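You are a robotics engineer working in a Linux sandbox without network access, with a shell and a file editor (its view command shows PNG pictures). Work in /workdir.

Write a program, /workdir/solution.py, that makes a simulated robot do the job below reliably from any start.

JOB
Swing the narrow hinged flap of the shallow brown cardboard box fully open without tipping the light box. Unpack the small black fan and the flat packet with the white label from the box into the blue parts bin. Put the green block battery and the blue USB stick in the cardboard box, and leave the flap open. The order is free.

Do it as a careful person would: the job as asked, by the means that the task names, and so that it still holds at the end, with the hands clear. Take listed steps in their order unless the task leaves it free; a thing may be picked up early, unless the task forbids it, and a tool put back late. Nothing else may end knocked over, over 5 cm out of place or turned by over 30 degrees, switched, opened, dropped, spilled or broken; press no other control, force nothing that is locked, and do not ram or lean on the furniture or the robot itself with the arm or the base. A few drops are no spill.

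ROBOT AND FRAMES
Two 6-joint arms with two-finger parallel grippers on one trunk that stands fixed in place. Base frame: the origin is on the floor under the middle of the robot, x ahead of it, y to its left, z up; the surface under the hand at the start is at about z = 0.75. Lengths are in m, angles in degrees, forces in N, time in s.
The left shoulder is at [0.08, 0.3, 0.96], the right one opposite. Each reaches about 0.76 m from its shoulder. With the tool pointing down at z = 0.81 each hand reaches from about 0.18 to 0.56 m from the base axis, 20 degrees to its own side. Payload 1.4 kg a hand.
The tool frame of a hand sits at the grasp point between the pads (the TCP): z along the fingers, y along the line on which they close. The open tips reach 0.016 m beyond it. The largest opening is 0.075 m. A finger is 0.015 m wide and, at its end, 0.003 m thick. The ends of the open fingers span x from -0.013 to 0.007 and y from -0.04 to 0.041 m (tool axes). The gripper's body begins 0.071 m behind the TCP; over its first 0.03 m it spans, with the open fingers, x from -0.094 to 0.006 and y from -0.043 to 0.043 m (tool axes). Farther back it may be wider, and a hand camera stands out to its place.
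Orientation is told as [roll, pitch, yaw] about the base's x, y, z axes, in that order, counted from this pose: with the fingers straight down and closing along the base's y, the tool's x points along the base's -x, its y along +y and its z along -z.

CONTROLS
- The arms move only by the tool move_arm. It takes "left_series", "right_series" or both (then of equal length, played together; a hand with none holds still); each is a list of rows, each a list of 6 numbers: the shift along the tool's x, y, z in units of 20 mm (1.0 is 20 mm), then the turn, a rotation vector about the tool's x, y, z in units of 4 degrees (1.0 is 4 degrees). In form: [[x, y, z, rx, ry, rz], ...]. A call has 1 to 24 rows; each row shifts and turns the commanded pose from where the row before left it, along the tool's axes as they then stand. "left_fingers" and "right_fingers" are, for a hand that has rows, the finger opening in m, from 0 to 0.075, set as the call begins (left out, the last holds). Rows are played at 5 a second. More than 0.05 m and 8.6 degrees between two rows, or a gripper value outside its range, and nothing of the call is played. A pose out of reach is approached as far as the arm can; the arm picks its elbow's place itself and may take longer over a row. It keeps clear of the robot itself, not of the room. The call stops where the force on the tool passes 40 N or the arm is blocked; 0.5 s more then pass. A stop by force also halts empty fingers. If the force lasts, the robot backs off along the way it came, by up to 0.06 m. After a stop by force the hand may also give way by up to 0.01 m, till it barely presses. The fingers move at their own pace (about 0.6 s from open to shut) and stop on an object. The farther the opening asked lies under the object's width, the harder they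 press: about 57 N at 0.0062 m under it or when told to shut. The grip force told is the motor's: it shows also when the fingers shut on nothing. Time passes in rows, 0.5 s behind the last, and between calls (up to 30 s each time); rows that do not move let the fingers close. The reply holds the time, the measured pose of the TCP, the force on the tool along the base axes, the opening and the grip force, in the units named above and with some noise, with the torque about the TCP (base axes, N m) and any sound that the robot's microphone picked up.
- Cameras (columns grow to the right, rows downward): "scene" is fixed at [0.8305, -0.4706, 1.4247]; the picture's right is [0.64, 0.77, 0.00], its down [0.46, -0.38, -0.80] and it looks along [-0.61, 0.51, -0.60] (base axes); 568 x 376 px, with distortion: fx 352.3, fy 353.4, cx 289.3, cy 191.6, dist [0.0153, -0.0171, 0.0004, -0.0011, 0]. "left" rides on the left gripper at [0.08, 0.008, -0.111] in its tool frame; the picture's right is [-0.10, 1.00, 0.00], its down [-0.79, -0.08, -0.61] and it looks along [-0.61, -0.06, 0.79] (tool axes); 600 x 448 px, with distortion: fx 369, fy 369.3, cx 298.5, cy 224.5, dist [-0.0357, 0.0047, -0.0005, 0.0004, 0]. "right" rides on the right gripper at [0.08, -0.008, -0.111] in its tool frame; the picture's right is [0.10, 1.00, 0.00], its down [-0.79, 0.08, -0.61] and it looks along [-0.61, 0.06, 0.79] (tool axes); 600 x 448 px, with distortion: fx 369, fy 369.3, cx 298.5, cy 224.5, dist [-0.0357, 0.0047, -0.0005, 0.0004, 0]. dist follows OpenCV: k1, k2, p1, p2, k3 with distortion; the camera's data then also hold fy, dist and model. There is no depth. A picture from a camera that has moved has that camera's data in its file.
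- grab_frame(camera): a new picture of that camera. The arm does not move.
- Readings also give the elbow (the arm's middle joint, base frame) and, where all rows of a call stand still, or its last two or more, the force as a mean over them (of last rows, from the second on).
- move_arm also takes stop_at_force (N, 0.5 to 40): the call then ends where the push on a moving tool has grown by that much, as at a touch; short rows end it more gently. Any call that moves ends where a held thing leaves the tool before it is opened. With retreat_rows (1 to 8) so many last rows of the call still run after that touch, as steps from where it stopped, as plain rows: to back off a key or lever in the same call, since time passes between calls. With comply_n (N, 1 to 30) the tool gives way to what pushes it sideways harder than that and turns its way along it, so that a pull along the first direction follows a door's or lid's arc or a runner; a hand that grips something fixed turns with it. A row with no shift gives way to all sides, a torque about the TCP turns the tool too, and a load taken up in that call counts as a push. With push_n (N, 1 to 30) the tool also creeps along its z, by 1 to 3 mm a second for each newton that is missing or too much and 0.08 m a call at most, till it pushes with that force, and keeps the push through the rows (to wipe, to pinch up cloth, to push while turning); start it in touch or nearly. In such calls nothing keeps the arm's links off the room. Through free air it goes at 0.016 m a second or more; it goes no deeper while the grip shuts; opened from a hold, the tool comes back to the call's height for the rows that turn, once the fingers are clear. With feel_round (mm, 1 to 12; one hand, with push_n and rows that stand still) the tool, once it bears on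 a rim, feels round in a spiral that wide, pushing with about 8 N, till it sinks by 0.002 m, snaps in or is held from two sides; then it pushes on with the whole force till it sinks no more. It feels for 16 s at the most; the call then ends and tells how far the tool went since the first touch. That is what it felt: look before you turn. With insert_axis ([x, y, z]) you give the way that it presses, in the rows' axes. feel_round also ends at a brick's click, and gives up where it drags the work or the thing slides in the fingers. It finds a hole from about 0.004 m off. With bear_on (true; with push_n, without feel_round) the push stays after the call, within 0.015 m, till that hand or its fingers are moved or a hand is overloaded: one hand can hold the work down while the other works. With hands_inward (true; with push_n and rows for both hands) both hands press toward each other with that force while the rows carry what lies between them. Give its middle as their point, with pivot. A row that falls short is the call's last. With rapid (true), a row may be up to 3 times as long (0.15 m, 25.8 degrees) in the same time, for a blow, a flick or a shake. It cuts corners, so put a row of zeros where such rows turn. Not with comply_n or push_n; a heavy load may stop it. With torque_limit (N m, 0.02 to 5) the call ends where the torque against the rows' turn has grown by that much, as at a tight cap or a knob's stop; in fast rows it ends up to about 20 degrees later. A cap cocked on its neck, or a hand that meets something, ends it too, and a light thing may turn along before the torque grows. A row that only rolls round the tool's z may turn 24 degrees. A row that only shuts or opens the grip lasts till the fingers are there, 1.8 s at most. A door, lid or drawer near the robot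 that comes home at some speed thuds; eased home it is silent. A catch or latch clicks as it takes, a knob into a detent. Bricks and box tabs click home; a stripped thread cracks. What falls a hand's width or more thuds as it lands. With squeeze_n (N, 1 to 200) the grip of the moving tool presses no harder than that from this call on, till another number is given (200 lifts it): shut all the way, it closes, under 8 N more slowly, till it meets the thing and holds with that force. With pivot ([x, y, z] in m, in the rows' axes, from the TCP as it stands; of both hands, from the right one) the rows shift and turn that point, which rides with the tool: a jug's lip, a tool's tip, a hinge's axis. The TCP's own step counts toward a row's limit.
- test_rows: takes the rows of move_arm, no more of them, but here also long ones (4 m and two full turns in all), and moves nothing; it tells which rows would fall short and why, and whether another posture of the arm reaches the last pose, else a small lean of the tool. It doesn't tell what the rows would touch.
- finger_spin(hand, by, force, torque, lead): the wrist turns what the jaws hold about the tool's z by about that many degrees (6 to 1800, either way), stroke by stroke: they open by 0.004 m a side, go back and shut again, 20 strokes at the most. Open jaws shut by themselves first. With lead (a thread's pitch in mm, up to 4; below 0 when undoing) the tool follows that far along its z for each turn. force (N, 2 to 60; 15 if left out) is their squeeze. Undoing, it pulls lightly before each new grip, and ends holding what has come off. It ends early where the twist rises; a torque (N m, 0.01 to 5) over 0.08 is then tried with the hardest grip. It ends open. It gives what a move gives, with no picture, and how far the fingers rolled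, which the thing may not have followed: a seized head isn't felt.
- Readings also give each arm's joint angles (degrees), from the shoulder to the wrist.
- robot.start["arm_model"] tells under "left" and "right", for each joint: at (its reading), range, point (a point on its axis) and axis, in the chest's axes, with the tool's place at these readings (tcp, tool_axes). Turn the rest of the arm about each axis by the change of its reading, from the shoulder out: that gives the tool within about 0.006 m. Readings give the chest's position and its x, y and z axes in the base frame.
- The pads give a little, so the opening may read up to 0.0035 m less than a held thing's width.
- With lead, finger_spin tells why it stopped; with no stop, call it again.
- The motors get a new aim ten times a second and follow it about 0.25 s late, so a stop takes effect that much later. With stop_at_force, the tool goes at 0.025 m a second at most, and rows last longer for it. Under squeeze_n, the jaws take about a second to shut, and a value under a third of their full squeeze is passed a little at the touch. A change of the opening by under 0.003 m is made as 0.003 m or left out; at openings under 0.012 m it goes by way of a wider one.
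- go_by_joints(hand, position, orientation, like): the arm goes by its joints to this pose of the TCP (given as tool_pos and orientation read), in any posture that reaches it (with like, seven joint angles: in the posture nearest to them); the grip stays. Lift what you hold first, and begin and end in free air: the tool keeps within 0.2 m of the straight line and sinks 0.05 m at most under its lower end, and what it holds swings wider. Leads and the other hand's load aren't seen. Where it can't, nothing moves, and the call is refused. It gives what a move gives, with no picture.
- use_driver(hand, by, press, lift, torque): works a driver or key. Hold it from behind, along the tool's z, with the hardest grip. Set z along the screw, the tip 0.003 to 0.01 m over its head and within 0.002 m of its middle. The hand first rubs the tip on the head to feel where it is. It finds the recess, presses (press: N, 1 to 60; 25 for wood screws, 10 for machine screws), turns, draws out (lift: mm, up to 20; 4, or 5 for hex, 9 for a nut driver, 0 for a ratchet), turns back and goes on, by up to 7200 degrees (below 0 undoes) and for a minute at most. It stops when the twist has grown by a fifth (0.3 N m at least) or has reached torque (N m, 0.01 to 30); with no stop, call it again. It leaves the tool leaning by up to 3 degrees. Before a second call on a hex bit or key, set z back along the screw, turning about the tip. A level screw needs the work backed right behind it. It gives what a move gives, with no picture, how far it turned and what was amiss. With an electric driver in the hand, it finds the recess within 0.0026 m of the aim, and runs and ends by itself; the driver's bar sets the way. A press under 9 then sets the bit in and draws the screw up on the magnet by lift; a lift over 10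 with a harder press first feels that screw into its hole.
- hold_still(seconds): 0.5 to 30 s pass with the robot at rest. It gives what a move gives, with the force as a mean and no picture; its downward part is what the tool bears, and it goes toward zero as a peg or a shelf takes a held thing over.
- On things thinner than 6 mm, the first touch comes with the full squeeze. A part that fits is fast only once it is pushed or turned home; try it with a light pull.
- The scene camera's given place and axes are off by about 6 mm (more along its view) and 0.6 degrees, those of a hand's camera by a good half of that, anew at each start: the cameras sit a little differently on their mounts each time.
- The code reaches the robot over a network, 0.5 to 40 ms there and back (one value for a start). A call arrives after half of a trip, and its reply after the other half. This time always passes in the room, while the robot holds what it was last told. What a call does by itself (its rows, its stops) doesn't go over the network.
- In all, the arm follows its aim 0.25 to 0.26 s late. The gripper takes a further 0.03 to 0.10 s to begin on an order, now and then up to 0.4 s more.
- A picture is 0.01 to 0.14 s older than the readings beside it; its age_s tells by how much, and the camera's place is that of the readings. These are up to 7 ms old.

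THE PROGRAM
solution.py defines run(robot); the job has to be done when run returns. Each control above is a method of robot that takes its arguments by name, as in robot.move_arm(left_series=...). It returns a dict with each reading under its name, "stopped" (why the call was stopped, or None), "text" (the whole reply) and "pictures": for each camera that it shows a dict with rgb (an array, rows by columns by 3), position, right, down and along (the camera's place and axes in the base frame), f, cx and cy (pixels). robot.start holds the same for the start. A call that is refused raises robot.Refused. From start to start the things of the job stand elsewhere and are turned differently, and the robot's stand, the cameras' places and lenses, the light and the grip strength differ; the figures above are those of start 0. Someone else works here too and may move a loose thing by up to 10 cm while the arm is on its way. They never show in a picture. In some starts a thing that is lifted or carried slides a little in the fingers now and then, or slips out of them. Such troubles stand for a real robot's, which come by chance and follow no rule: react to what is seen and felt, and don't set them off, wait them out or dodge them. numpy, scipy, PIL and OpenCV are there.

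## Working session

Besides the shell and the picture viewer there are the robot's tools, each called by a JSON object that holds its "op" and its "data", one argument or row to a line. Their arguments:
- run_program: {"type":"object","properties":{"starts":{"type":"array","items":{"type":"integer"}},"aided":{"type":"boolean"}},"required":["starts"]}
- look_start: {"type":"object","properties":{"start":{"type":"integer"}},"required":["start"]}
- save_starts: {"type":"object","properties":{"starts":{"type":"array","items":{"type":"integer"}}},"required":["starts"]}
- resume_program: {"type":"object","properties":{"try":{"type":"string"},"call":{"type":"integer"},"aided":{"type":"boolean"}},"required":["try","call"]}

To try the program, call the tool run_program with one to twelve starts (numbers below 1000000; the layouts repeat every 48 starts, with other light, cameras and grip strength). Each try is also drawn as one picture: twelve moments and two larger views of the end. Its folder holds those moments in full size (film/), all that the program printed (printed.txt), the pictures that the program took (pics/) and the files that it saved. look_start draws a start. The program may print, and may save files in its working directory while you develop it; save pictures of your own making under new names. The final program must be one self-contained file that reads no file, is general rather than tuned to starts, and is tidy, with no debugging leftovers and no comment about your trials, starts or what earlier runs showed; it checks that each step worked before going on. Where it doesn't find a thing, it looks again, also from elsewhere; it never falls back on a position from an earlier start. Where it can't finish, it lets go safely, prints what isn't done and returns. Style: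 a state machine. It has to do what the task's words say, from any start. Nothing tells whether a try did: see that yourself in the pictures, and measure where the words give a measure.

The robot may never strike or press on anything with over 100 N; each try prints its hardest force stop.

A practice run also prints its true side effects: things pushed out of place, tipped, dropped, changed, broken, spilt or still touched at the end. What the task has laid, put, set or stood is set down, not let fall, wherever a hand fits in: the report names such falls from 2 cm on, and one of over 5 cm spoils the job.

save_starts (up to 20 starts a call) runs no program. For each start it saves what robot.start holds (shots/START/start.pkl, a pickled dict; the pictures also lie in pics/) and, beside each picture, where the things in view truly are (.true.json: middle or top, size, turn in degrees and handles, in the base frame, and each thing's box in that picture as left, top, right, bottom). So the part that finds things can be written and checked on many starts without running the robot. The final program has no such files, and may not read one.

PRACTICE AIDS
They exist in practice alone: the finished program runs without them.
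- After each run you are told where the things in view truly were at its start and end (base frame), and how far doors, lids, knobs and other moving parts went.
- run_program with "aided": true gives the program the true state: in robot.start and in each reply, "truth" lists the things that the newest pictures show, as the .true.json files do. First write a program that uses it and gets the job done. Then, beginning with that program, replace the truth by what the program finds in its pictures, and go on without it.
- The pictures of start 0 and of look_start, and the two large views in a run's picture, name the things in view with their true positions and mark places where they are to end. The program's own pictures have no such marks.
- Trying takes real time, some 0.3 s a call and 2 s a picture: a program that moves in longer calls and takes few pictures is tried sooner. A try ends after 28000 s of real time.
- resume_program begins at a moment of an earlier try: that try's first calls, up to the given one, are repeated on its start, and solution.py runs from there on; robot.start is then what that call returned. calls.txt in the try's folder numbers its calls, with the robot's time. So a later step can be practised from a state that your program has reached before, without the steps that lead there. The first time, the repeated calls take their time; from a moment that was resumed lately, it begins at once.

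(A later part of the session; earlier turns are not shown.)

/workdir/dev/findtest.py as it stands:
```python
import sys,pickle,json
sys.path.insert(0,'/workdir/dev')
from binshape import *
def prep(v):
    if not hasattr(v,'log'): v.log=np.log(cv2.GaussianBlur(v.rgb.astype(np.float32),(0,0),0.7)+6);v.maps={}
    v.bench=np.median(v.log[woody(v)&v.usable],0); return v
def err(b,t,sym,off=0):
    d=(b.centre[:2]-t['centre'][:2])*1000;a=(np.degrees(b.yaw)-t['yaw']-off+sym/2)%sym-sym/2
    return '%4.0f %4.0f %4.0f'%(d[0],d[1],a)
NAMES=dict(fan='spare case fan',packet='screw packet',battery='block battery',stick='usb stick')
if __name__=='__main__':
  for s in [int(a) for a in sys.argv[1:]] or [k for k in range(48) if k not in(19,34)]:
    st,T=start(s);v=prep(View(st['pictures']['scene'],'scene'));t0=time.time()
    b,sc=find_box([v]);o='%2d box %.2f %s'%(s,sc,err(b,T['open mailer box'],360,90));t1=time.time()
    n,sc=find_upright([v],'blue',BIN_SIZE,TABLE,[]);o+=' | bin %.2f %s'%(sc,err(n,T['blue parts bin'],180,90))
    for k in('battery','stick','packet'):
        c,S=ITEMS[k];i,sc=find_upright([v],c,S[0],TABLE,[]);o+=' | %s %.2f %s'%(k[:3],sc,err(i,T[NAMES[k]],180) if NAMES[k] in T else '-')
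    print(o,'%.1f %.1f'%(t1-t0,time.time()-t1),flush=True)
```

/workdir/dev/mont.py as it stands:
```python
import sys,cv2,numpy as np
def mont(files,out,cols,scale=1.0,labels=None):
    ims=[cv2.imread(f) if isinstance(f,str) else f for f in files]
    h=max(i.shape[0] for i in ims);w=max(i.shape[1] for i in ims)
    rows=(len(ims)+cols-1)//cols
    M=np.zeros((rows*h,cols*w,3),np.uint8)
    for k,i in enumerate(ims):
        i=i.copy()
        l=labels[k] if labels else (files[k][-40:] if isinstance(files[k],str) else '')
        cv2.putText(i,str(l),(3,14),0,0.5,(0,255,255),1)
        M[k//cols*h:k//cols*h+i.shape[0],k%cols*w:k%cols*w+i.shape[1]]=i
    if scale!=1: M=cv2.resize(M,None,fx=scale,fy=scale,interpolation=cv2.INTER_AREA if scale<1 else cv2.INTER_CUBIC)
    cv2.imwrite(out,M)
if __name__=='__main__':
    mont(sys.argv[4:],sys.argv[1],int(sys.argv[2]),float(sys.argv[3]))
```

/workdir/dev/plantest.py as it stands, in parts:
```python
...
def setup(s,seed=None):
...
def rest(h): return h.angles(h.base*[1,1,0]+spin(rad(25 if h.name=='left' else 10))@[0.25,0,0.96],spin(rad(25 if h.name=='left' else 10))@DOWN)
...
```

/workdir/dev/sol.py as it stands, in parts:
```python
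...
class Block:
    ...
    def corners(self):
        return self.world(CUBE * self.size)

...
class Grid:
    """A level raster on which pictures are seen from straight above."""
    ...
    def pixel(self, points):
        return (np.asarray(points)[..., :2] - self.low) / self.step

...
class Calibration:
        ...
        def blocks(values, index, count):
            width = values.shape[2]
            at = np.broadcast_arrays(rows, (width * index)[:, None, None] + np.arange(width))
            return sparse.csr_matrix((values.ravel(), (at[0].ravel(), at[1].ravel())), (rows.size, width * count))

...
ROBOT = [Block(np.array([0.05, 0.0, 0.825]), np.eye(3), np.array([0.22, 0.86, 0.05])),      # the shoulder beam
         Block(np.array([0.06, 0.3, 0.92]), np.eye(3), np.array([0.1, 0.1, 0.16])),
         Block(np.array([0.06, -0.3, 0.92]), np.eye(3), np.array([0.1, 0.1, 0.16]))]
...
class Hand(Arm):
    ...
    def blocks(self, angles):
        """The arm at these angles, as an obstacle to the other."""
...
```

```bash
cd /workdir && cat src/c_calibration.py && cat dev/plantest.py && cat dev/rundbg.py
```

```text
# ---------------------------------------------------------------- calibration
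# The motors' readings miss the true joint angles by a constant amount. These amounts, the
# cameras' mounts and the scene camera's pose are found from points matched between pictures.

FINGERTIPS = np.array([[0.005, -0.039, TIP], [0.005, 0.039, TIP]])


def seat_camera(arm, views):
    """Correct the hand camera's place by where it sees the open fingertips."""
    place, axes = arm.mount
    lens = views[0].lens

    def expected(origin):
        seen = (FINGERTIPS - origin) @ axes @ lens.T
        return seen[:, :2] / seen[:, 2:]

    found, zoom, reach = [], 4, 24
    for pixel in expected(place):
        window = np.array([[zoom, 0, zoom * (reach - pixel[0])], [0, zoom, zoom * (reach - pixel[1])]])
        light = np.max([cv2.warpAffine(view.rgb[..., 0], window, (2 * zoom * reach,) * 2) for view in views], 0)
        labels, _ = ndimage.label(light < (np.percentile(light, 3) + np.percentile(light, 70)) / 2)
        rows, columns = np.nonzero(labels == np.bincount(labels[-1], minlength=2)[1:].argmax() + 1)
        if not len(rows) or rows.min() < zoom:
            return False
        found.append(pixel + np.array([columns[rows < rows.min() + 2 * zoom].mean(), rows.min()]) / zoom - reach)
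    fit = optimize.least_squares(lambda mm: np.r_[(expected(place + mm / 1000) - found).ravel(), mm / 3], np.zeros(3))
    if np.abs(fit.fun).max() > 4:
        return False
    arm.mount = place + fit.x / 1000, axes
    return True


def describe(view, middle):
    """SIFT points of the picture as seen from above: places, pixels, turns and descriptors."""
    height = TABLE + 0.01
    reach = 0.45 if view.angles is None else 1.5 * (view.position[2] - TABLE)
    middle = middle if view.angles is None else view.position + 0.4 * reach * view.axes[:, 2]
    grid = Grid(middle - reach, middle + reach, 0.0016 if view.angles is None else 0.0008)
    grey = grid.warp(view, cv2.cvtColor(view.rgb, cv2.COLOR_RGB2GRAY), height)
    mask = cv2.erode(grid.warp(view, view.usable.astype(np.uint8), height), disc(4))
    sift = cv2.SIFT_create(1200, contrastThreshold=0.015, edgeThreshold=8, enable_precise_upscale=True)
    keys, marks = sift.detectAndCompute(grey, mask)
    if marks is None:
        keys, marks = [], np.zeros((0, 128), np.float32)
    places = grid.world(np.reshape([key.pt for key in keys], (-1, 2)), height)
    return places, view.project(places), np.array([key.angle for key in keys]), np.sqrt(marks / marks.sum(1)[:, None])


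def match(first, second):
    """Index pairs of the points that two pictures share."""
    (place_a, _, angle_a, mark_a), (place_b, _, angle_b, mark_b) = first.features, second.features
    if min(len(place_a), len(place_b)) < 8:
        return np.zeros((2, 0), int)
    cost = 2 - 2 * mark_a @ mark_b.T
    for axis in range(2):
        cost[np.abs(place_a[:, None, axis] - place_b[:, axis]) > 0.08] = 4
    a, b = np.arange(len(place_a)), cost.argmin(1)
    best, runner_up = np.partition(cost, 1, axis=1)[:, :2].T
    good = (best < np.minimum(0.6 * runner_up, 0.25)) & (cost.argmin(0)[b] == a)
    good &= np.abs((angle_a - angle_b[b] + 180) % 360 - 180) < 25
    a, b = a[good], b[good]
    if len(a) >= 8:
        _, agree = cv2.findHomography(place_a[a, :2], place_b[b, :2], cv2.RANSAC, 0.007)
        if agree is not None and agree.sum() >= 7:
            return np.array([a, b])[:, agree[:, 0] > 0]
    return np.zeros((2, 0), int)


def track(views):
    """Points shared between the pictures: their places, and the view, point and pixel of each sighting."""
    starts = np.cumsum([0] + [len(view.features[0]) for view in views])
    links = np.hstack([match(views[i], views[j]) + starts[[i, j], None]
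                       for i, j in itertools.combinations(range(len(views)), 2)])
    graph = sparse.coo_matrix((np.ones(links.shape[1]), links), shape=(starts[-1],) * 2)
    labels = connected_components(graph, directed=False)[1]
    used = np.unique(links)
    _, first, point = np.unique(labels[used], return_index=True, return_inverse=True)
    places, pixels = (np.vstack([view.features[k] for view in views])[used] for k in (0, 1))
    return places[first], np.searchsorted(starts, used, "right") - 1, point, pixels


def bench_spots(views, avoid):
    """Spots of the bench top, each at the height at which its grain agrees best between the pictures."""
    places = np.array([view.position for view in views])
    grid = Grid(places.min(0) - 0.16, places.max(0) + 0.2, 0.0012)
    spots = grid.points(TABLE)
    grains, masks = [], []
    for view in views:
        grey = np.log(view.rgb.sum(2, dtype=np.float32) + 10)
        grains.append(np.clip(cv2.GaussianBlur(grey, (0, 0), 1.2) - cv2.GaussianBlur(grey, (0, 0), 4), -0.012, 0.012))
        bare = cv2.erode((woody(view) & view.usable).astype(np.uint8), disc(12))
        near = norm(spots - view.position) < 1.7 * (view.position[2] - TABLE)
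        masks.append((grid.warp(view, bare, TABLE) > 0) & near & ~avoid.covers(spots))
    count = np.sum(masks, 0, dtype=np.float32)
    cells = tuple(n // 60 for n in grid.size)

    def mean(image):
        return cv2.resize(image.astype(np.float32), cells, interpolation=cv2.INTER_AREA)

    heights = TABLE + np.arange(-0.021, 0.0211, 0.0015)
    agreement = []
    for height in heights:
        seen = np.array([grid.warp(view, grain, height) * mask for view, grain, mask in zip(views, grains, masks)])
        own = (seen ** 2).sum(0)
        agreement.append(mean(seen.sum(0) ** 2 - own) / (mean((count - 1) * own) + 1e-9))
    agreement = np.array(agreement)
    weight = mean(count * (count - 1))
    middle = mean(spots * (count * (count - 1))[..., None]) / (weight[..., None] + 1e-9)
    found = []
    for row, column in zip(*np.nonzero(weight > 1.0)):
        curve = agreement[:, row, column]
        k = curve.argmax()
        if 0 < k < len(curve) - 1 and curve[k] > np.median(curve) + 0.1:
            before, peak, after = curve[k - 1:k + 2]
            between = (after - before) / (2 * (2 * peak - before - after) + 1e-9)
            found.append([*middle[row, column, :2], heights[k] + 0.0015 * between])
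    return np.reshape(found, (-1, 3))


class Calibration:
    """Bundle adjustment of the arms' and the scene camera's errors."""

    ARM_SPREAD = np.r_[rad([1.5, 1, 1, 2, 2, 5]), [0.002] * 3, rad([0.35] * 3)]     # joints, shoulder, mount
    VIEW_SPREAD = np.r_[[0.0007] * 3, rad([0.12] * 3)]                              # play in the joints
    SCENE_SPREAD = np.r_[[0.01] * 3, rad([1.0] * 3)]

    def __init__(self, arms, views):
        self.arms = [arm for arm in arms if any(view.camera == arm.name for view in views)]
        self.views = views
        self.mounts = [arm.mount for arm in self.arms]
        self.spread = np.concatenate([self.ARM_SPREAD] * len(self.arms) + [
            self.SCENE_SPREAD if view.angles is None else self.VIEW_SPREAD for view in views])
        self.errors = np.zeros(len(self.spread))        # in units of the spread

    def poses(self, errors):
        """Give the arms these errors, and return the cameras' poses."""
        values = errors * self.spread
        positions, axes = (np.array([view.told[k] for view in self.views]) for k in (0, 1))
        middle = FINGERTIPS.mean(0)
        for k, (arm, (place, view_axes)) in enumerate(zip(self.arms, self.mounts)):
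            arm.zero, arm.shift, tilt = np.split(values[12 * k:12 * k + 12], [6, 9])
            arm.mount = middle + turn(tilt) @ (place - middle), turn(tilt) @ view_axes
            own = [i for i, view in enumerate(self.views) if view.camera == arm.name]
            positions[own], axes[own] = arm.camera(np.array([self.views[i].angles for i in own]))
        play = values[12 * len(self.arms):].reshape(-1, 6)
        return positions + play[:, :3], turn(play[:, 3:]) @ axes

    def slopes(self):
        """How the poses change with the errors."""
        positions, axes = self.poses(self.errors)
        slopes = np.diag(self.spread)[12 * len(self.arms):]
        for k in range(12 * len(self.arms)):
            moved, turned = self.poses(self.errors + 1e-3 * np.eye(len(self.errors))[k])
            slopes[:, k] = np.c_[moved - positions, rotvec(turned @ axes.transpose(0, 2, 1))].ravel() / 1e-3
        return slopes

    def adjust(self, points, seen_by, point, pixels, on_bench, tolerances):
        """Robust Gauss-Newton steps; returns the points and each sighting's miss in pixels."""
        lenses = np.array([view.lens for view in self.views])[seen_by]
        rows = np.arange(2 * len(point)).reshape(-1, 2, 1)

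        def blocks(values, index, count):
            width = values.shape[2]
            at = np.broadcast_arrays(rows, (width * index)[:, None, None] + np.arange(width))
            return sparse.csr_matrix((values.ravel(), (at[0].ravel(), at[1].ravel())), (rows.size, width * count))

        for tolerance in tolerances:
            slopes = self.slopes()
            positions, axes = self.poses(self.errors)
            rays = points[point] - positions[seen_by]
            optics = lenses @ axes[seen_by].transpose(0, 2, 1)
            seen = apply(optics, rays)
            image = seen[:, :2] / seen[:, 2:]
            miss = norm(image - pixels)
            weight = 1.5 / np.sqrt(1 + (miss / tolerance) ** 2)
            by_point = (optics[:, :2] - image[..., None] * optics[:, 2:]) * (weight / seen[:, 2])[:, None, None]
            by_pose = blocks(np.dstack([-by_point, np.cross(by_point, rays[:, None])]), seen_by, len(self.views))
            residual = ((image - pixels) * weight[:, None]).ravel()
            lift = points[:, 2] - TABLE
            pull = np.where(on_bench, 1 / (0.001 ** 2 + (lift / tolerance) ** 2), 0.0)
            own = np.tile(np.eye(3) * 100.0, (len(points), 1, 1))
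            own[:, 2, 2] += pull
            np.add.at(own, point, by_point.transpose(0, 2, 1) @ by_point)
            inverse = sparse.bsr_matrix((np.linalg.inv(own), np.arange(len(points)), np.arange(len(points) + 1)))
            by_point = blocks(by_point, point, len(points))
            coupling = by_pose.T @ by_point
            point_slope = by_point.T @ residual + np.outer(pull * lift, UP).ravel()
            normal = slopes.T @ (by_pose.T @ by_pose - coupling @ inverse @ coupling.T).toarray() @ slopes
            slope = slopes.T @ (by_pose.T @ residual - coupling @ (inverse @ point_slope)) + self.errors
            step = -np.linalg.solve(normal + np.eye(len(normal)), slope)
            self.errors = self.errors + step
            points = points - (inverse @ (point_slope + coupling.T @ (slopes @ step))).reshape(-1, 3)
        for view, position, view_axes in zip(self.views, *self.poses(self.errors)):
            view.position, view.axes = position, view_axes
        return points, miss

    def run(self, box):
        """Calibrate, and tell whether enough points agree."""
        for view in self.views:
            view.features = view.features or describe(view, box.centre)
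        points, seen_by, point, pixels = track(self.views)
        if len(points) < 30:
            return False
        tolerances = np.r_[np.geomspace(20, 0.8, 10), 0.8, 0.8]
        points, miss = self.adjust(points, seen_by, point, pixels, np.zeros(len(points), bool), tolerances)
        hands = [k for k, view in enumerate(self.views) if view.angles is not None]
        spots = bench_spots([self.views[k] for k in hands], box.grown(0.035))
        sightings = [(k, len(points) + n, self.views[k].project(spot)) for n, spot in enumerate(spots) for k in hands
                     if lookup(self.views[k].usable, self.views[k].project([spot]))[0] > 0.5]
        if len(spots) < 3:
            return False
        more = [np.concatenate([old, new]) for old, new in zip((seen_by, point, pixels), zip(*sightings))]
        on_bench = np.arange(len(points) + len(spots)) >= len(points)
        points, miss = self.adjust(np.vstack([points, spots]), *more, on_bench, np.r_[np.geomspace(10, 0.8, 6), 0.8])
        agreeing = np.bincount(more[0][miss < 1.5], minlength=len(self.views))
        self.report = (agreeing, np.median(miss), np.round((points[on_bench, 2] - TABLE) * 1000, 1))
        return all(sum(count >= 20 for count, view in zip(agreeing, self.views) if view.camera == arm.name) >= 4
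                   for arm in self.arms)


import sys,types
sys.path.insert(0,'/workdir/dev')
from findtest import *
def setup(s,seed=None):
    st,T=start(s);robot=types.SimpleNamespace(start=st)
    H={h:Hand(robot,h) for h in('left','right')}
    if seed is not None:
        r=np.random.default_rng(seed)
        for h in H.values(): h.zero=r.normal(size=6)*rad([1,0.7,0.7,1.5,1.5,3])
    B=Bench();t=T['open mailer box'];box=B.things['box']=Block.upright(t['centre'],rad(t['yaw']+90),BOX_SIZE);B.mark_backdrop()
    t=T['blue parts bin'];B.things['bin']=Block.upright(t['centre'],rad(t['yaw']+90),BIN_SIZE)
    for k in ITEMS:
        t=T[NAMES[k]];B.things[k]=Block.upright(t['centre'],rad(t['yaw']),ITEMS[k][1][0],t['foot_top_z'][0])
    P=B.grid.points(TABLE);L=box.local(P);L=L@spin(rad(-2))
    bare=(L[...,0]>-0.21)
    for c,sz,yw in(((0.075,0.206),(0.135,0.032),100),((0.07,0.42),(0.204,0.034),94),((0.2,0.3),(0.2,0.6),0)):
        bare&=~Block.upright(c,rad(yw),(*sz,1)).covers(L)
    B.bare=np.float32(2*bare-1)
    return st,H,B
def rest(h): return h.angles(h.base*[1,1,0]+spin(rad(25 if h.name=='left' else 10))@[0.25,0,0.96],spin(rad(25 if h.name=='left' else 10))@DOWN)
def desc(hold):
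    p,R=hold.hand.pose(hold.path[0]);return 'c%.1f lean%.0f roll%.0f'%(hold.cost,np.degrees(np.arccos(-R[2,2])),np.degrees(hold.path[0][5]))
if __name__=='__main__':
  for s in map(int,sys.argv[1:]):
    st,H,B=setup(s,s);rnd=np.random.default_rng(0);o=[];t0=time.time()
    for h in H.values():
        try:
            g0=h.gaps(h.now[None],B.obstacles(),OPEN)[0];p,g=plan_route(h,rest(h),B.obstacles(),rnd);o.append('%s %.0f>%.0f'%(h.name[0],g0*1000,g.min()*1000))
        except Trouble as e: o.append(str(e))
        h.now=rest(h)
    R,L=H['right'],H['left']
    p,c=plan_flap(R,B,L);o.append('flap %.1f x%.2f'%(c,B.things['box'].local(R.pose(p[4])[0])[0] if p is not None else 9));B.flap=FLAP_OPEN
    print(s,' '.join(o),'%.1fs'%(time.time()-t0))
    for k in GOALS:
        o=[];t0=time.time()
        for leg in range(2):
            opts=[(plan_transfer(a,B,k,GOALS[k],b),a,b,GOALS[k]) for a,b in((R,L),(L,R))]
            o.append('direct %.1f %.1f'%(opts[0][0][1],opts[1][0][1]))
            if min(x[0][1] for x in opts)>12 and leg==0:
                rel=[(plan_transfer(a,B,k,None,b),a,b,None) for a,b in((R,L),(L,R))];opts+=[((x[0][0],x[0][1]+8),*x[1:]) for x in rel]
            (g,c),a,b,goal=min(opts,key=lambda x:x[0][1])
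            if g is None: o.append('FAIL');break
            r=plan_release(a,B,k,g.item.size,g.held,goal,b);B.things[k]=r.item
            o.append('%s[%s]->%s[%s] %s;'%(a.name[0],desc(g),goal,desc(r),(B.things[goal].local(r.item.centre)[:2] if goal else r.item.centre[:2]).round(2)))
            if goal: break
        print('   ',k,' '.join(o),'%.1fs'%(time.time()-t0),flush=True)
import sys,pickle,types
sys.path.insert(0,'/workdir/dev')
from sol import *
from mont import mont
def load(run):
    d=pickle.load(open('/workdir/runs/%s/dbg.pkl'%run,'rb'));V=[]
    for x in d['views']:
        v=View.__new__(View);v.__dict__.update(x);v.rgb=cv2.imdecode(x['png'],1);v.usable=np.unpackbits(x['usable'])[:v.shape[0]*v.shape[1]].reshape(v.shape)>0
        v.log=np.log(cv2.GaussianBlur(v.rgb.astype(np.float32),(0,0),0.7)+6);v.features=None;v.maps={};V.append(v)
    d['views']=V;d['things']={k:Block(**b) for k,b in d['things'].items()}
    return types.SimpleNamespace(**d)
def bgr(v): return np.ascontiguousarray(v.rgb[...,::-1])
def draw(im,v,b,c=(0,0,255)):
    p=v.project(b.corners())
    for i in range(8):
        for k in (1,2,4):
            if not i&k: cv2.line(im,tuple(np.int32(np.clip(p[i],-3000,3000)*16)),tuple(np.int32(np.clip(p[i|k],-3000,3000)*16)),c,1,16,4)
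    return im
def top(v,c,half=(0.2,0.2),step=0.0008,h=TABLE+0.01):
    g=Grid(np.array(c[:2])-half,np.array(c[:2])+half,step);return np.ascontiguousarray(g.warp(v,bgr(v),h)[::-1])
if __name__=='__main__':
    d=load(sys.argv[1]);n=list(map(int,sys.argv[2:]));mont([bgr(d.views[k]) for k in n],'/workdir/v/a.png',3 if len(n)!=4 else 2,1,n)
```

```bash
cd /workdir && cat dev/debug.py && cut -c1-170 runs/015_start5/log.txt | head -150
```

```text
# ================================================================ development only
import pickle as _pk, time as _tm, os as _os
_log=open('log.txt','w',buffering=1);_views=[];_moves=[];_J=[None];_truth={}
_N=dict(fan='spare case fan',packet='screw packet',battery='block battery',stick='usb stick',box='open mailer box',bin='blue parts bin')
_clock=[0.0,0]
_t0=_tm.time()
def _p(*a): print('%4.0f/%.0f #%d'%(_clock[0],_tm.time()-_t0,_clock[1]),*a,file=_log)
def _f(v,n=0): return '['+' '.join(('%.'+str(n)+'f')%x for x in np.ravel(v))+']'
class _Robot:
    def __init__(s,r): s.r=r;s.start=r.start;s.Refused=r.Refused;s.note(r.start)
    def note(s,o):
        _clock[0]=o.get('clock',_clock[0]);s.last=o
        for t in o.get('truth') or []:
            if 'centre' in t: _truth[t['name']]=t
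    def __getattr__(s,k):
        def f(**kw):
            if _clock[0]>1000 or _clock[1]>700: raise SystemExit('cut off')
            _clock[1]+=1;o=getattr(s.r,k)(**kw);s.note(o)
            if k=='move_arm':
                _moves.append((kw,{x:o[x] for x in o if x not in('pictures','text','truth')}))
                odd={x:o[x] for x in o if 'sound' in x or 'reach' in x or 'heard' in x}
                if o['stopped'] or odd: _p('   !!',o['stopped'],odd)
            return o
        return f
_play=Hand.play
def _play2(s,path,*a,**o):
    r=_play(s,path,*a,**o);p,R=s.pose(s.now);d=p-s.pose(path[-1])[0];l=s.robot.last
    _p('    play',s.name[0],len(path),_f(p*1000),'miss',_f(d*1000,1),'w%.1f'%(s.width*1000),'F',_f(l[s.name+'_contact_force']),{k:round(v,3) for k,v in o.items()} or '');return r
Hand.play=_play2
_toned=Job.toned
def _toned2(s,v):
    _toned(s,v);v.n=len(_views);_views.append(v);_p('    view',v.n,v.camera);return v
Job.toned=_toned2
_search=Bench.search
def _search2(s,name,views,last):
    b,sc=_search(s,name,views,last);t=_truth.get(_N[name]);e=''
    if t: e='err '+_f((b.centre-t['centre'])*1000)
    _p('  see',name,[v.n for v in views][:3],'%.2f'%sc,_f(b.centre*1000),'yaw %.0f'%np.degrees(b.yaw),_f(b.size*1000),e,'moved '+_f((b.centre-last.centre)[:2]*1000) if last else '');return b,sc
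Bench.search=_search2
_ff=flap_fits
def flap_fits(v,b,A):
    f=_ff(v,b,A);r=b.local(v.position)-HINGE;_p('  fits dir%4.0f'%np.degrees(np.arctan2(r[2],r[1])),''.join(' 123456789#'[int(np.clip(x,0,1)*10)] for x in f));return f
def _wrap(name):
    f=getattr(Job,name)
    def g(s,*a,**k):
        _J[0]=s;_p(name.upper(),s.task,*[x for x in a if isinstance(x,str)]);t=_tm.process_time()
        try: r=f(s,*a,**k)
        except Trouble as e: _p('TROUBLE',e);raise
        if name=='plan':
            g_=s.grasp;p,R=g_.hand.pose(g_.path[0]);_p('  plan',g_.hand.name,'->',s.goal,'cost %.1f lean %.0f roll %.0f open %.0f'%(g_.cost,np.degrees(np.arccos(-R[2,2])),np.degrees(g_.path[0][5]),g_.opening*1000),'cpu %.1f'%(_tm.process_time()-t))
        if name=='check_flap': _p('  flap %.0f'%np.degrees(s.bench.flap))
        if name=='carry': _p('  release cost %.1f'%s.release.cost,_f(s.release.item.centre*1000))
        if name=='calibrate':
            for h in(s.left,s.right): _p('  cal',h.name,_f(np.degrees(h.zero),1),_f(h.shift*1000,1),'mount',_f((h.mount[0]-h.told_mount[0])*1000,1))
            _p('  box',_f(s.bench.things['box'].centre*1000),'%.1f'%np.degrees(s.bench.things['box'].yaw),'cpu %.1f'%(_tm.process_time()-t))
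        return r
    setattr(Job,name,g)
for _n in 'survey calibrate open_flap check_flap let_go plan approach pick carry place recover inspect leave find'.split(): _wrap(_n)
def _save():
    j=_J[0];keep='camera angles opening lens shape position axes told bench n'.split()
    _pk.dump(dict(views=[dict({k:getattr(v,k) for k in keep},png=cv2.imencode('.png',v.rgb)[1],usable=np.packbits(v.usable)) for v in _views],
        things={k:vars(b) for k,b in j.bench.things.items()},bare=j.bench.bare,hands={h.name:(h.zero,h.shift,h.mount) for h in(j.left,j.right)},scene=j.scene_pose,moves=_moves,start={x:v for x,v in j.robot.start.items() if x not in('pictures','text')}),open('dbg.pkl','wb'))
def run(robot):
    try: Job(_Robot(robot)).run()
    finally: _save()
   0/0 #0 SURVEY survey
   2/2 #1     play l 9 [397 304 947] miss [-0.8 0.8 -3.5] w75.0 F [1 0 -2] 
   2/3 #2     view 0 scene
   2/4 #2   see packet [0] 0.85 [516 -103 756] yaw 0 [55 45 12] err [1 2 -4] 
   2/7 #2   see bin [0] 0.49 [410 295 812] yaw 28 [235 148 125] err [5 3 0] 
   8/10 #3     play l 8 [288 405 963] miss [1.3 -1.1 2.7] w75.0 F [3 1 1] 
  10/13 #4     play r 8 [305 -256 959] miss [-0.9 0.1 -1.2] w75.0 F [1 -0 -2] 
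  10/13 #5     view 1 scene
  10/14 #5   see bin [1] 0.89 [409 295 812] yaw 28 [235 148 125] err [4 3 0] moved [-1 0]
  10/15 #5   see battery [1] 0.43 [473 95 772] yaw 58 [26 18 45] err [9 -0 -2] 
  10/16 #5   see stick [1] 0.53 [417 23 754] yaw 73 [44 18 9] err [4 -6 0] 
  10/16 #5 CALIBRATE survey
  17/21 #6     play r 20 [488 -94 916] miss [1.6 0.9 3.7] w75.0 F [4 3 1] 
  17/22 #7     view 2 right
  20/24 #8     play r 10 [452 35 892] miss [-0.9 -2.3 -4.7] w75.0 F [3 4 0] 
  20/25 #9     view 3 right
  25/29 #10     play r 21 [450 -72 885] miss [0.5 1.2 1.7] w75.0 F [-4 -4 -1] 
  29/32 #11     play r 21 [504 -125 934] miss [0.9 0.3 1.3] w75.0 F [6 1 2] 
  29/34 #12     view 4 right
  32/35 #13     play r 10 [425 89 960] miss [0.0 0.4 0.1] w75.0 F [-5 -6 -2] 
  32/37 #14     view 5 right
  35/39 #15     play r 11 [446 -162 932] miss [1.1 0.0 -2.2] w75.0 F [4 1 1] 
  35/40 #16     view 6 right
  37/42 #17     play r 9 [376 -19 907] miss [-0.2 -0.4 1.3] w75.0 F [-4 -2 -1] 
  37/43 #18     view 7 right
  42/46 #19     play r 19 [395 -114 905] miss [-1.0 0.3 0.2] w75.0 F [-2 1 -1] 
  46/49 #20     play r 19 [489 -167 957] miss [1.1 0.2 0.8] w75.0 F [-5 -2 -3] 
  46/50 #21     view 8 right
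  51/53 #22     play r 22 [307 -258 959] miss [0.5 -1.2 -1.0] w75.0 F [4 2 2] 
  55/57 #23     play l 18 [397 315 1022] miss [-0.5 0.9 -2.4] w75.0 F [-2 -0 -2] 
  55/58 #24     view 9 left
  59/60 #25     play l 13 [502 107 944] miss [0.8 -0.4 4.4] w75.0 F [-3 0 -1] 
  59/61 #26     view 10 left
  62/65 #27     play l 16 [424 206 974] miss [-0.6 0.2 -3.4] w75.0 F [3 0 1] 
  66/67 #28     play l 16 [403 291 1030] miss [2.1 -1.1 1.0] w75.0 F [4 -1 2] 
  66/69 #29     view 11 left
  69/71 #30     play l 12 [375 17 902] miss [-2.8 2.4 0.0] w75.0 F [-1 1 1] 
  69/72 #31     view 12 left
  72/75 #32     play l 13 [333 322 1046] miss [1.1 -1.2 0.6] w75.0 F [2 -2 1] 
  72/76 #33     view 13 left
  76/78 #34     play l 13 [410 52 944] miss [-0.5 1.6 0.1] w75.0 F [-4 5 -1] 
  76/80 #35     view 14 left
  79/82 #36     play l 12 [507 48 920] miss [-0.1 -1.6 1.0] w75.0 F [-6 4 -0] 
  79/83 #37     view 15 left
  83/87 #38     play l 17 [447 312 957] miss [1.7 1.0 -2.6] w75.0 F [5 -1 1] 
  87/90 #39     play l 17 [286 405 960] miss [-0.7 -0.7 0.3] w75.0 F [4 1 0] 
  87/91 #40     view 16 scene
  87/133 #40   see bin [2, 3, 4] 0.80 [403 297 812] yaw 28 [235 148 125] err [-2 5 0] moved [-7 1]
  87/137 #40   see packet [2, 3, 4] 0.88 [517 -98 760] yaw 0 [55 45 12] err [2 7 0] 
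  87/140 #40   see battery [2, 3, 4] 0.86 [464 100 772] yaw 154 [26 18 45] err [-0 5 -2] moved [-9 5]
  87/141 #40   see stick [2, 3, 4] 0.82 [412 27 754] yaw 74 [44 18 9] err [-1 -2 0] moved [-5 4]
  87/143 #40   cal left [1.4 0.5 -0.3 1.1 -0.7 -0.7] [1.2 -1.6 2.2] mount [3.2 0.1 1.1]
  87/143 #40   cal right [1.9 -0.6 0.8 -2.2 -3.7 3.1] [-1.5 1.4 2.4] mount [-1.5 0.7 0.9]
  87/143 #40   box [516 -120 765] 3.1 cpu 28.0
  87/143 #40 OPEN_FLAP flap
 118/166 #41     play r 22 [489 -123 976] miss [-1.6 -1.4 2.1] w75.0 F [-6 -4 -1] 
 118/167 #42     view 17 right
 118/168 #42   see box [17] 0.61 [514 -122 765] yaw 3 [210 155 30] err [-1 3 0] moved [-2 -2]
 118/169 #42   see packet [17] 0.91 [515 -100 760] yaw 0 [55 45 12] err [-0 5 0] moved [-2 -2]
 124/175 #43     play r 2 [491 -120 976] miss [2.5 3.1 -0.2] w0.0 F [0 0 1] {'right_fingers': 0.0, 'squeeze_n': 30}
 129/179 #44     play r 22 [564 -98 875] miss [-0.8 -1.5 1.9] w0.0 F [-3 -2 1] 
 129/180 #45     view 18 right
 129/181 #46     view 19 scene
 129/183 #46   see box [18, 19] 0.25 [540 -123 765] yaw 5 [210 155 30] err [25 2 0] moved [26 -1]
 132/185 #47     play r 9 [567 -130 795] miss [0.6 -1.0 1.6] w0.0 F [-0 1 2] 
 135/187 #48     play r 8 [566 -133 776] miss [-0.2 -0.2 0.2] w0.0 F [-2 0 2] 
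 137/189 #49     play r 8 [566 -152 770] miss [-1.4 0.1 -5.6] w0.0 F [5 6 -2] 
 140/195 #50     play r 15 [568 -186 821] miss [-1.3 -0.9 -4.3] w0.0 F [2 2 -2] 
 144/201 #51     play r 15 [572 -228 788] miss [1.4 -0.3 7.9] w0.0 F [-3 -0 2] 
 146/203 #52     play r 6 [574 -229 783] miss [3.4 -1.3 3.3] w0.0 F [-3 0 3] 
 148/206 #53     play r 10 [568 -196 877] miss [-1.9 2.5 -12.8] w0.0 F [0 -0 -3] 
 150/207 #54     play r 2 [568 -196 879] miss [0.4 -0.2 2.0] w75.0 F [1 -1 -2] {'right_fingers': 0.075}
 150/207 #54 CHECK_FLAP flap
 154/211 #55     play r 18 [497 -117 915] miss [-0.6 -0.0 3.3] w75.0 F [-8 -3 -2] 
 154/213 #56     view 20 right
 154/214 #56   see box [20] 0.25 [518 -166 765] yaw 1 [210 155 30] err [2 -38 0] moved [4 -44]
 159/218 #57     play r 18 [307 -256 960] miss [1.3 0.3 -0.2] w75.0 F [3 1 1] 
 159/219 #58     view 21 scene
 159/221 #58   see box [21] 0.72 [517 -122 765] yaw 2 [210 155 30] err [1 6 0] moved [3 0]
 164/226 #59     play r 19 [498 -103 916] miss [-3.5 1.0 1.3] w75.0 F [-6 -2 -1] 
 164/227 #60     view 22 right
 164/228 #60   see box [22] 0.29 [518 -155 765] yaw 2 [210 155 30] err [2 -27 0] moved [1 -33]
 169/231 #61     play r 19 [308 -256 960] miss [2.1 0.9 -0.0] w75.0 F [4 1 1] 
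 169/232 #62     view 23 scene
 169/234 #62   see box [23] 0.73 [517 -122 765] yaw 2 [210 155 30] err [1 6 0] moved [0 0]
 169/234 #62 TROUBLE the box is not to be seen
 169/234 #62 RECOVER flap
 171/235 #63 APPROACH fan
 171/235 #63 PLAN fan
 171/239 #63   plan right -> None cost 1.0 lean 0 roll -74 open 75 cpu 2.5
 175/241 #64     play r 2 [308 -256 960] miss [-0.2 -0.1 -0.0] w75.0 F [3 2 1] {'right_fingers': 0.075}
 179/244 #65     play r 16 [507 -163 886] miss [-2.3 1.5 0.9] w75.0 F [-7 -3 -0] 
 179/245 #66     view 24 scene
 179/246 #66   see box [24] 0.30 [518 -122 765] yaw 2 [210 155 30] err [2 6 0] moved [1 0]
 179/246 #66   see bin [24] 0.89 [401 300 812] yaw 28 [235 148 125] err [-4 8 0] moved [-2 3]
 179/247 #66   see battery [24] 0.43 [467 97 772] yaw 42 [26 18 45] err [3 2 -2] moved [3 -3]
 179/247 #66   see stick [24] 0.29 [414 27 754] yaw 74 [44 18 9] err [1 -2 0] moved [1 -0]
 179/247 #66   see packet [24] 0.31 [526 -100 760] yaw 90 [55 45 12] err [10 8 0] moved [11 -1]
 179/250 #67     view 25 right
 179/252 #67   see fan [25] 0.76 [509 -162 766] yaw 95 [60 60 25] err [2 8 0] moved [0 2]
 185/257 #68     play r 8 [511 -162 816] miss [1.5 0.7 0.6] w75.0 F [2 -0 2] {'right_fingers': 0.075}
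 185/258 #69     view 26 right
 185/259 #69   see fan [26] 0.75 [509 -162 766] yaw 2 [60 60 25] err [2 8 0] moved [0 -0]
 185/259 #69 PICK fan
 189/262 #70     play r 7 [509 -163 787] miss [-0.8 -0.2 -0.2] w75.0 F [-1 -1 2] 
 191/266 #71     play r 6 [510 -163 776] miss [0.3 -0.0 1.5] w75.0 F [-1 -0 1] 
 192/267 #72     play r 2 [509 -163 773] miss [-0.7 -0.4 -3.0] w59.4 F [-6 -1 1] {'right_fingers': 0.0, 'squeeze_n': 30}
 195/272 #73     play r 12 [509 -162 877] miss [-0.5 0.7 -7.6] w59.4 F [-1 -0 -3] 
 195/272 #73 CARRY fan
 198/277 #74     play r 13 [361 79 881] miss [-0.1 -0.7 3.8] w59.4 F [3 4 0] 
 198/278 #75     view 27 scene
 198/279 #75   see box [27] 0.68 [517 -123 765] yaw 2 [210 155 30] err [1 5 0] moved [0 -1]
 198/279 #75   see bin [27] 0.84 [403 300 812] yaw 28 [235 148 125] err [-2 8 0] moved [0 3]
 198/280 #75   see battery [27] 0.47 [467 98 772] yaw 58 [26 18 45] err [3 3 -2] moved [4 -2]
 198/281 #75   see stick [27] 0.58 [412 28 754] yaw 74 [44 18 9] err [-1 -1 0] moved [-0 1]
 198/281 #75   see packet [27] 0.87 [519 -102 760] yaw 0 [55 45 12] err [3 6 0] moved [4 -3]
 198/284 #76     view 28 right
 198/285 #76   release cost 4.9 [360 80 762]
 198/285 #76 PLACE fan
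 202/287 #77     play r 6 [361 80 880] miss [-0.7 0.6 2.1] w59.4 F [0 1 1] 
 205/292 #78     play r 11 [361 79 808] miss [0.0 0.2 0.7] w59.4 F [0 1 2] 
 207/295 #79     play r 7 [362 79 779] miss [0.5 -0.1 -0.1] w59.4 F [1 0 2] 
 209/298 #80     play r 6 [363 79 775] miss [1.5 -0.3 7.6] w59.4 F [-4 -3 4] 
 210/301 #81     play r 6 [363 79 775] miss [1.8 -0.4 7.2] w59.4 F [-3 -3 7] 
 212/303 #82     play r 2 [364 80 770] miss [0.5 1.4 -4.9] w71.4 F [-2 -1 5] {'right_fingers': 0.071}
 215/306 #83     play r 12 [362 75 861] miss [0.5 -4.3 -16.9] w71.4 F [-6 -5 -1] 
 216/307 #84     play r 2 [362 76 863] miss [-0.1 0.9 2.3] w75.0 F [-1 -2 -1] {'right_fingers': 0.075}
 216/308 #85     view 29 right
 216/309 #85   see fan [29] 0.86 [362 75 762] yaw 60 [60 60 25] err [-2 3 0] moved [2 -5]
 216/309 #85 APPROACH fan
 219/312 #86     play r 6 [362 75 868] miss [0.0 -0.9 -2.0] w75.0 F [0 1 -1] 
 219/312 #86 PLAN fan
 219/313 #86   plan left -> bin cost 1.3 lean 4 roll -7 open 75 cpu 1.6
 226/321 #87     play r 24 [307 -255 962] miss [1.4 1.1 2.1] w75.0 F [2 0 2] 
 227/323 #88     play l 2 [281 406 963] miss [0.0 -0.0 0.3] w75.0 F [1 -0 0] {'left_fingers': 0.075}
 233/333 #89     play l 15 [357 70 882] miss [-0.7 -0.6 1.4] w75.0 F [-4 4 -0] 
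 233/334 #90     view 30 scene
 233/335 #90   see box [30] 0.69 [517 -123 765] yaw 2 [210 155 30] err [1 5 0] moved [0 -1]
 233/335 #90   see bin [30] 0.89 [402 299 812] yaw 28 [235 148 125] err [-3 7 0] moved [-1 2]
 233/336 #90   see battery [30] 0.43 [458 108 759] yaw 151 [45 26 18] err [-6 13 -15] moved [-5 8]
 233/336 #90   see stick [30] 0.59 [412 27 754] yaw 76 [44 18 9] err [-1 -2 0] moved [-1 0]
 233/336 #90   see packet [30] 0.87 [519 -102 760] yaw 0 [55 45 12] err [3 6 0] moved [4 -3]
 233/340 #91     view 31 left
 233/341 #91   see fan [31] 0.88 [366 73 762] yaw 61 [60 60 25] err [2 1 0] moved [4 -2]
 239/346 #92     play l 8 [365 72 812] miss [0.8 -0.1 1.0] w75.0 F [-1 -1 1] {'left_fingers': 0.075}
 239/347 #93     view 32 left
 239/348 #93   see fan [32] 0.88 [367 74 762] yaw 61 [60 60 25] err [3 2 0] moved [1 2]
 239/349 #93 PICK fan
 244/352 #94     play l 7 [365 75 783] miss [-0.7 0.2 -0.3] w75.0 F [-1 0 2] 
 245/354 #95     play l 6 [364 76 771] miss [-2.1 1.5 -0.2] w75.0 F [-0 0 3] 
```

```bash
cd /workdir && export OMP_NUM_THREADS=1 && cat > dev/layout.py <<'E'
import sys
sys.path.insert(0,'/workdir/dev')
from plantest import *
ims=[]
for s in map(int,sys.argv[1:]):
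    st,H,B=setup(s)
    g=Grid([-0.1,-0.75],[0.85,0.65],0.003);im=np.full((*g.size[::-1],3),255,np.uint8)
    def dr(b,c): cv2.polylines(im,[cv2.convexHull(np.int32(g.pixel(b.corners())))],True,c,1,16)
    for b in ROBOT: dr(b,(0,0,0))
    for b in B.backdrop: dr(b,(0,0,255))
    for k,b in B.things.items(): dr(b,(255,0,0) if k=='bin' else (0,120,0))
    for h in H.values():
        for b in h.blocks(h.rest()): dr(b,(200,0,200))
        for b in h.blocks(h.now)[:1]: dr(b,(180,180,180))
    im=np.ascontiguousarray(im.transpose(1,0,2)[::-1,::-1]);ims.append(im)
    print(s,'box',B.things['box'].centre[:2].round(3),round(np.degrees(B.things['box'].yaw)),'bin',B.things['bin'].centre[:2].round(3),round(np.degrees(B.things['bin'].yaw)))
from mont import mont
mont(ims,'/workdir/v/a.png',3,1,sys.argv[1:])
E
python dev/layout.py 0 2 4 3 10 13 6 21 23
```

```text
0 box [ 0.41 -0.17] 2 bin [0.3 0.2] -43
2 box [ 0.61 -0.17] 2 bin [0.49 0.27] 4
4 box [ 0.47 -0.12] 2 bin [0.38 0.27] -74
3 box [ 0.24 -0.42] -43 bin [ 0.53 -0.01] 68
10 box [ 0.24 -0.42] -43 bin [ 0.48 -0.07] 63
13 box [ 0.24 -0.42] -43 bin [ 0.48 -0.  ] -40
6 box [ 0.28 -0.45] -43 bin [ 0.5  -0.04] 49
21 box [ 0.28 -0.45] -43 bin [ 0.51 -0.04] 139
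23 box [ 0.28 -0.45] -43 bin [ 0.53 -0.04] 31
```

View /workdir/v/a.png

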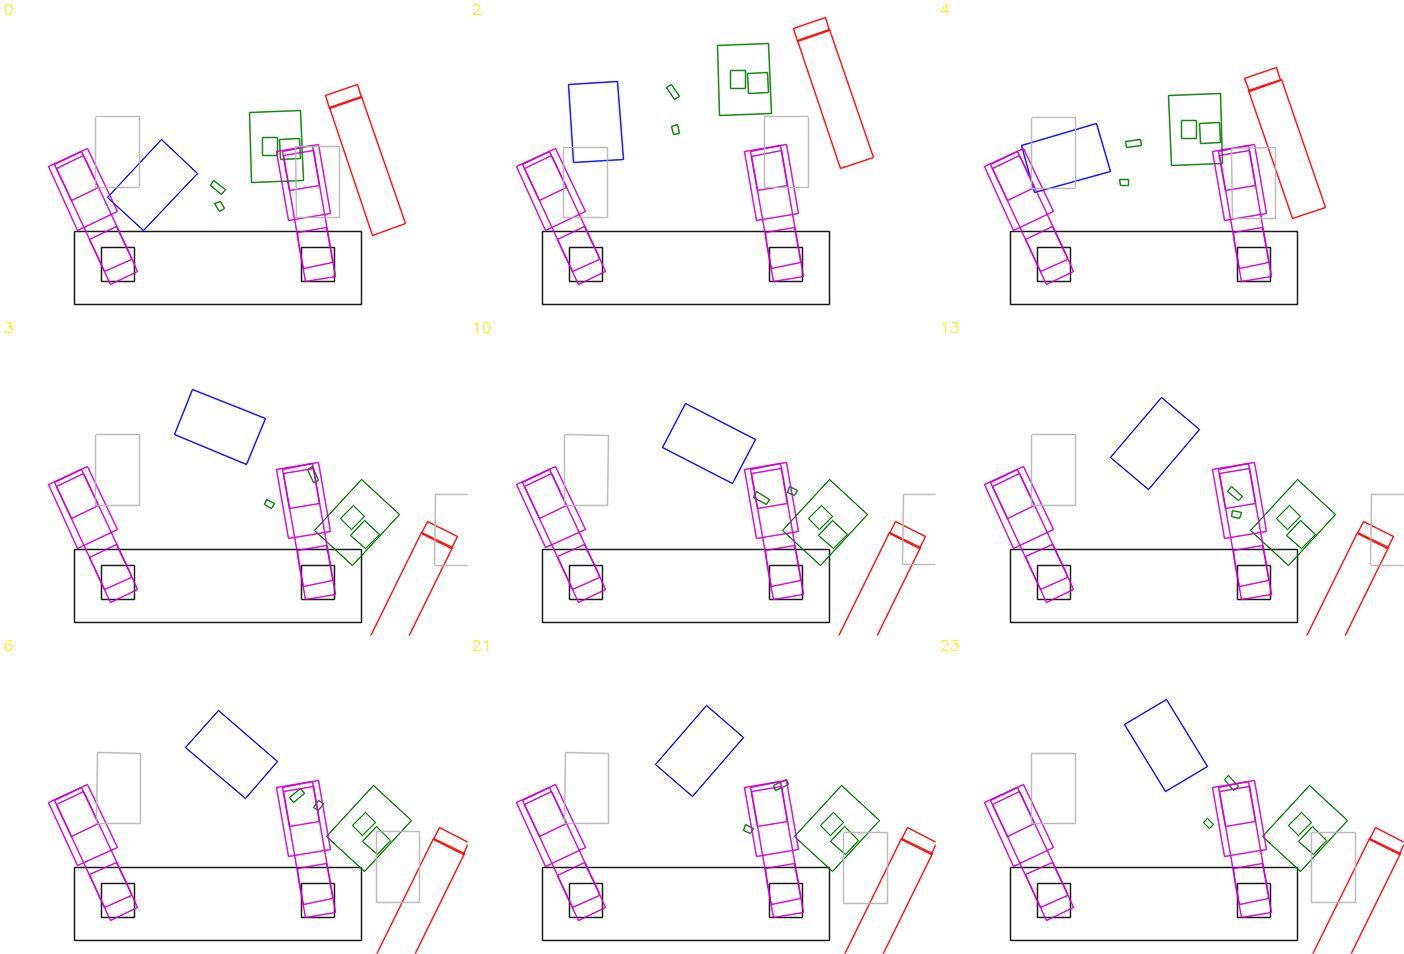

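```bash
cd /workdir && grep -nE 'TROUBLE|!!|  plan |release|^ *[0-9]+/[0-9]+ #[0-9]+ [A-Z]|see bin' runs/015_start4/log.txt | cut -c1-150 | sed -n '18,80p'
```

```text
129: 228/303 #88 OPEN_FLAP flap
134: 232/311 #90 TROUBLE the flap is out of reach
135: 232/311 #90 RECOVER flap
136: 236/315 #91 APPROACH fan
137: 236/315 #91 PLAN fan
138: 236/317 #91   plan right -> None cost 1.0 lean 0 roll -67 open 75 cpu 2.4
143: 242/327 #94   see bin [36] 0.67 [390 260 812] yaw 107 [235 148 125] err [11 -5 0] moved [0 0]
150: 248/337 #96 FIND fan fan
157: 259/355 #100 PLAN fan
158: 259/357 #100   plan right -> None cost 1.1 lean 0 roll 10 open 51 cpu 2.3
163: 270/369 #103   see bin [40] 0.49 [391 260 812] yaw 107 [235 148 125] err [12 -5 0] moved [1 0]
172: 277/383 #106 PICK fan
178: 289/394 #111 TROUBLE the fingers missed it
179: 289/394 #111 RECOVER fan
182: 295/398 #114 APPROACH packet
183: 295/398 #114 PLAN packet
184: 295/406 #114   plan right -> None cost 2.4 lean 0 roll -58 open 75 cpu 6.2
189: 306/416 #117   see bin [43] 0.27 [392 260 812] yaw 107 [235 148 125] err [13 -5 0] moved [2 0]
198: 314/431 #120 PICK packet
204: 325/444 #125 CARRY packet
208: 328/449 #127   see bin [46] 0.78 [390 260 812] yaw 107 [235 148 125] err [11 -5 0] moved [0 0]
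213: 328/456 #128   release cost 1.7 [320 0 756]
214: 328/456 #128 PLACE packet
224: 344/470 #136 APPROACH packet
225: 344/470 #136 PLAN packet
226: 344/472 #136   plan left -> bin cost 5.0 lean 11 roll -41 open 71 cpu 2.5
232: 359/490 #140   see bin [49] 0.36 [394 261 812] yaw 104 [235 148 125] err [15 -4 0] moved [4 1]
242: 370/507 #144 PLAN packet
243: 370/511 #144   plan left -> bin cost 2.9 lean 10 roll 108 open 71 cpu 2.7
249: 381/523 #148   see bin [52] 0.84 [389 260 812] yaw 106 [235 148 125] err [10 -5 0] moved [-1 0]
255: 387/531 #150    !! None {'left hand out of reach, approached as far as the arm can': 'row 4 (row 4: the arm would meet the other arm; short by 0.
257: 387/531 #150 TROUBLE the left hand was stopped: left hand out of reach, approached as far as the arm can
258: 387/531 #150 RECOVER packet
259: 389/533 #152    !! None {'left hand out of reach, approached as far as the arm can': 'row 1 (row 1: the arm would meet the other arm; short by 0.
262: 390/534 #153 APPROACH battery
264: 392/536 #154 PLAN battery
265: 392/539 #154   plan left -> box cost 1.0 lean 0 roll 41 open 44 cpu 2.7
270: 400/547 #157   see bin [54] 0.63 [394 259 812] yaw 103 [235 148 125] err [15 -6 0] moved [4 -1]
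279: 407/558 #160 PICK battery
284: 417/567 #164 CARRY battery
288: 422/576 #166   see bin [57] 0.53 [392 261 812] yaw 107 [235 148 125] err [13 -4 0] moved [2 1]
295: 422/585 #168   release cost 0.9 [421 -92 776]
296: 422/585 #168 PLACE battery
307: 441/603 #177 APPROACH stick
308: 441/603 #177 PLAN stick
309: 441/604 #177   plan right -> box cost 4.4 lean 10 roll -53 open 44 cpu 1.1
315: 453/618 #181   see bin [61] 0.20 [394 261 812] yaw 104 [235 148 125] err [15 -4 0] moved [4 1]
324: 459/630 #184 PICK stick
330: 470/643 #189 CARRY stick
334: 475/652 #191   see bin [64] 0.38 [393 260 812] yaw 109 [235 148 125] err [14 -5 0] moved [3 0]
341: 475/661 #193   release cost 0.2 [530 -108 758]
342: 475/661 #193 PLACE stick
354: 496/684 #203 APPROACH fan
355: 496/684 #203 PLAN fan
356: 496/688 #203   plan right -> None cost 3.9 lean 4 roll 15 open 51 cpu 4.1
361: 504/697 #206   see bin [68] 0.51 [391 260 812] yaw 107 [235 148 125] err [12 -5 0] moved [1 0]
368: 510/706 #208 FIND fan fan
375: 520/725 #212 PLAN fan
376: 520/728 #212   plan right -> None cost 1.0 lean 0 roll 21 open 51 cpu 3.2
381: 532/741 #215   see bin [72] 0.57 [390 260 812] yaw 107 [235 148 125] err [11 -5 0] moved [0 0]
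390: 538/754 #218 PICK fan
396: 550/770 #223 TROUBLE the fingers missed it
397: 550/770 #223 RECOVER fan
```

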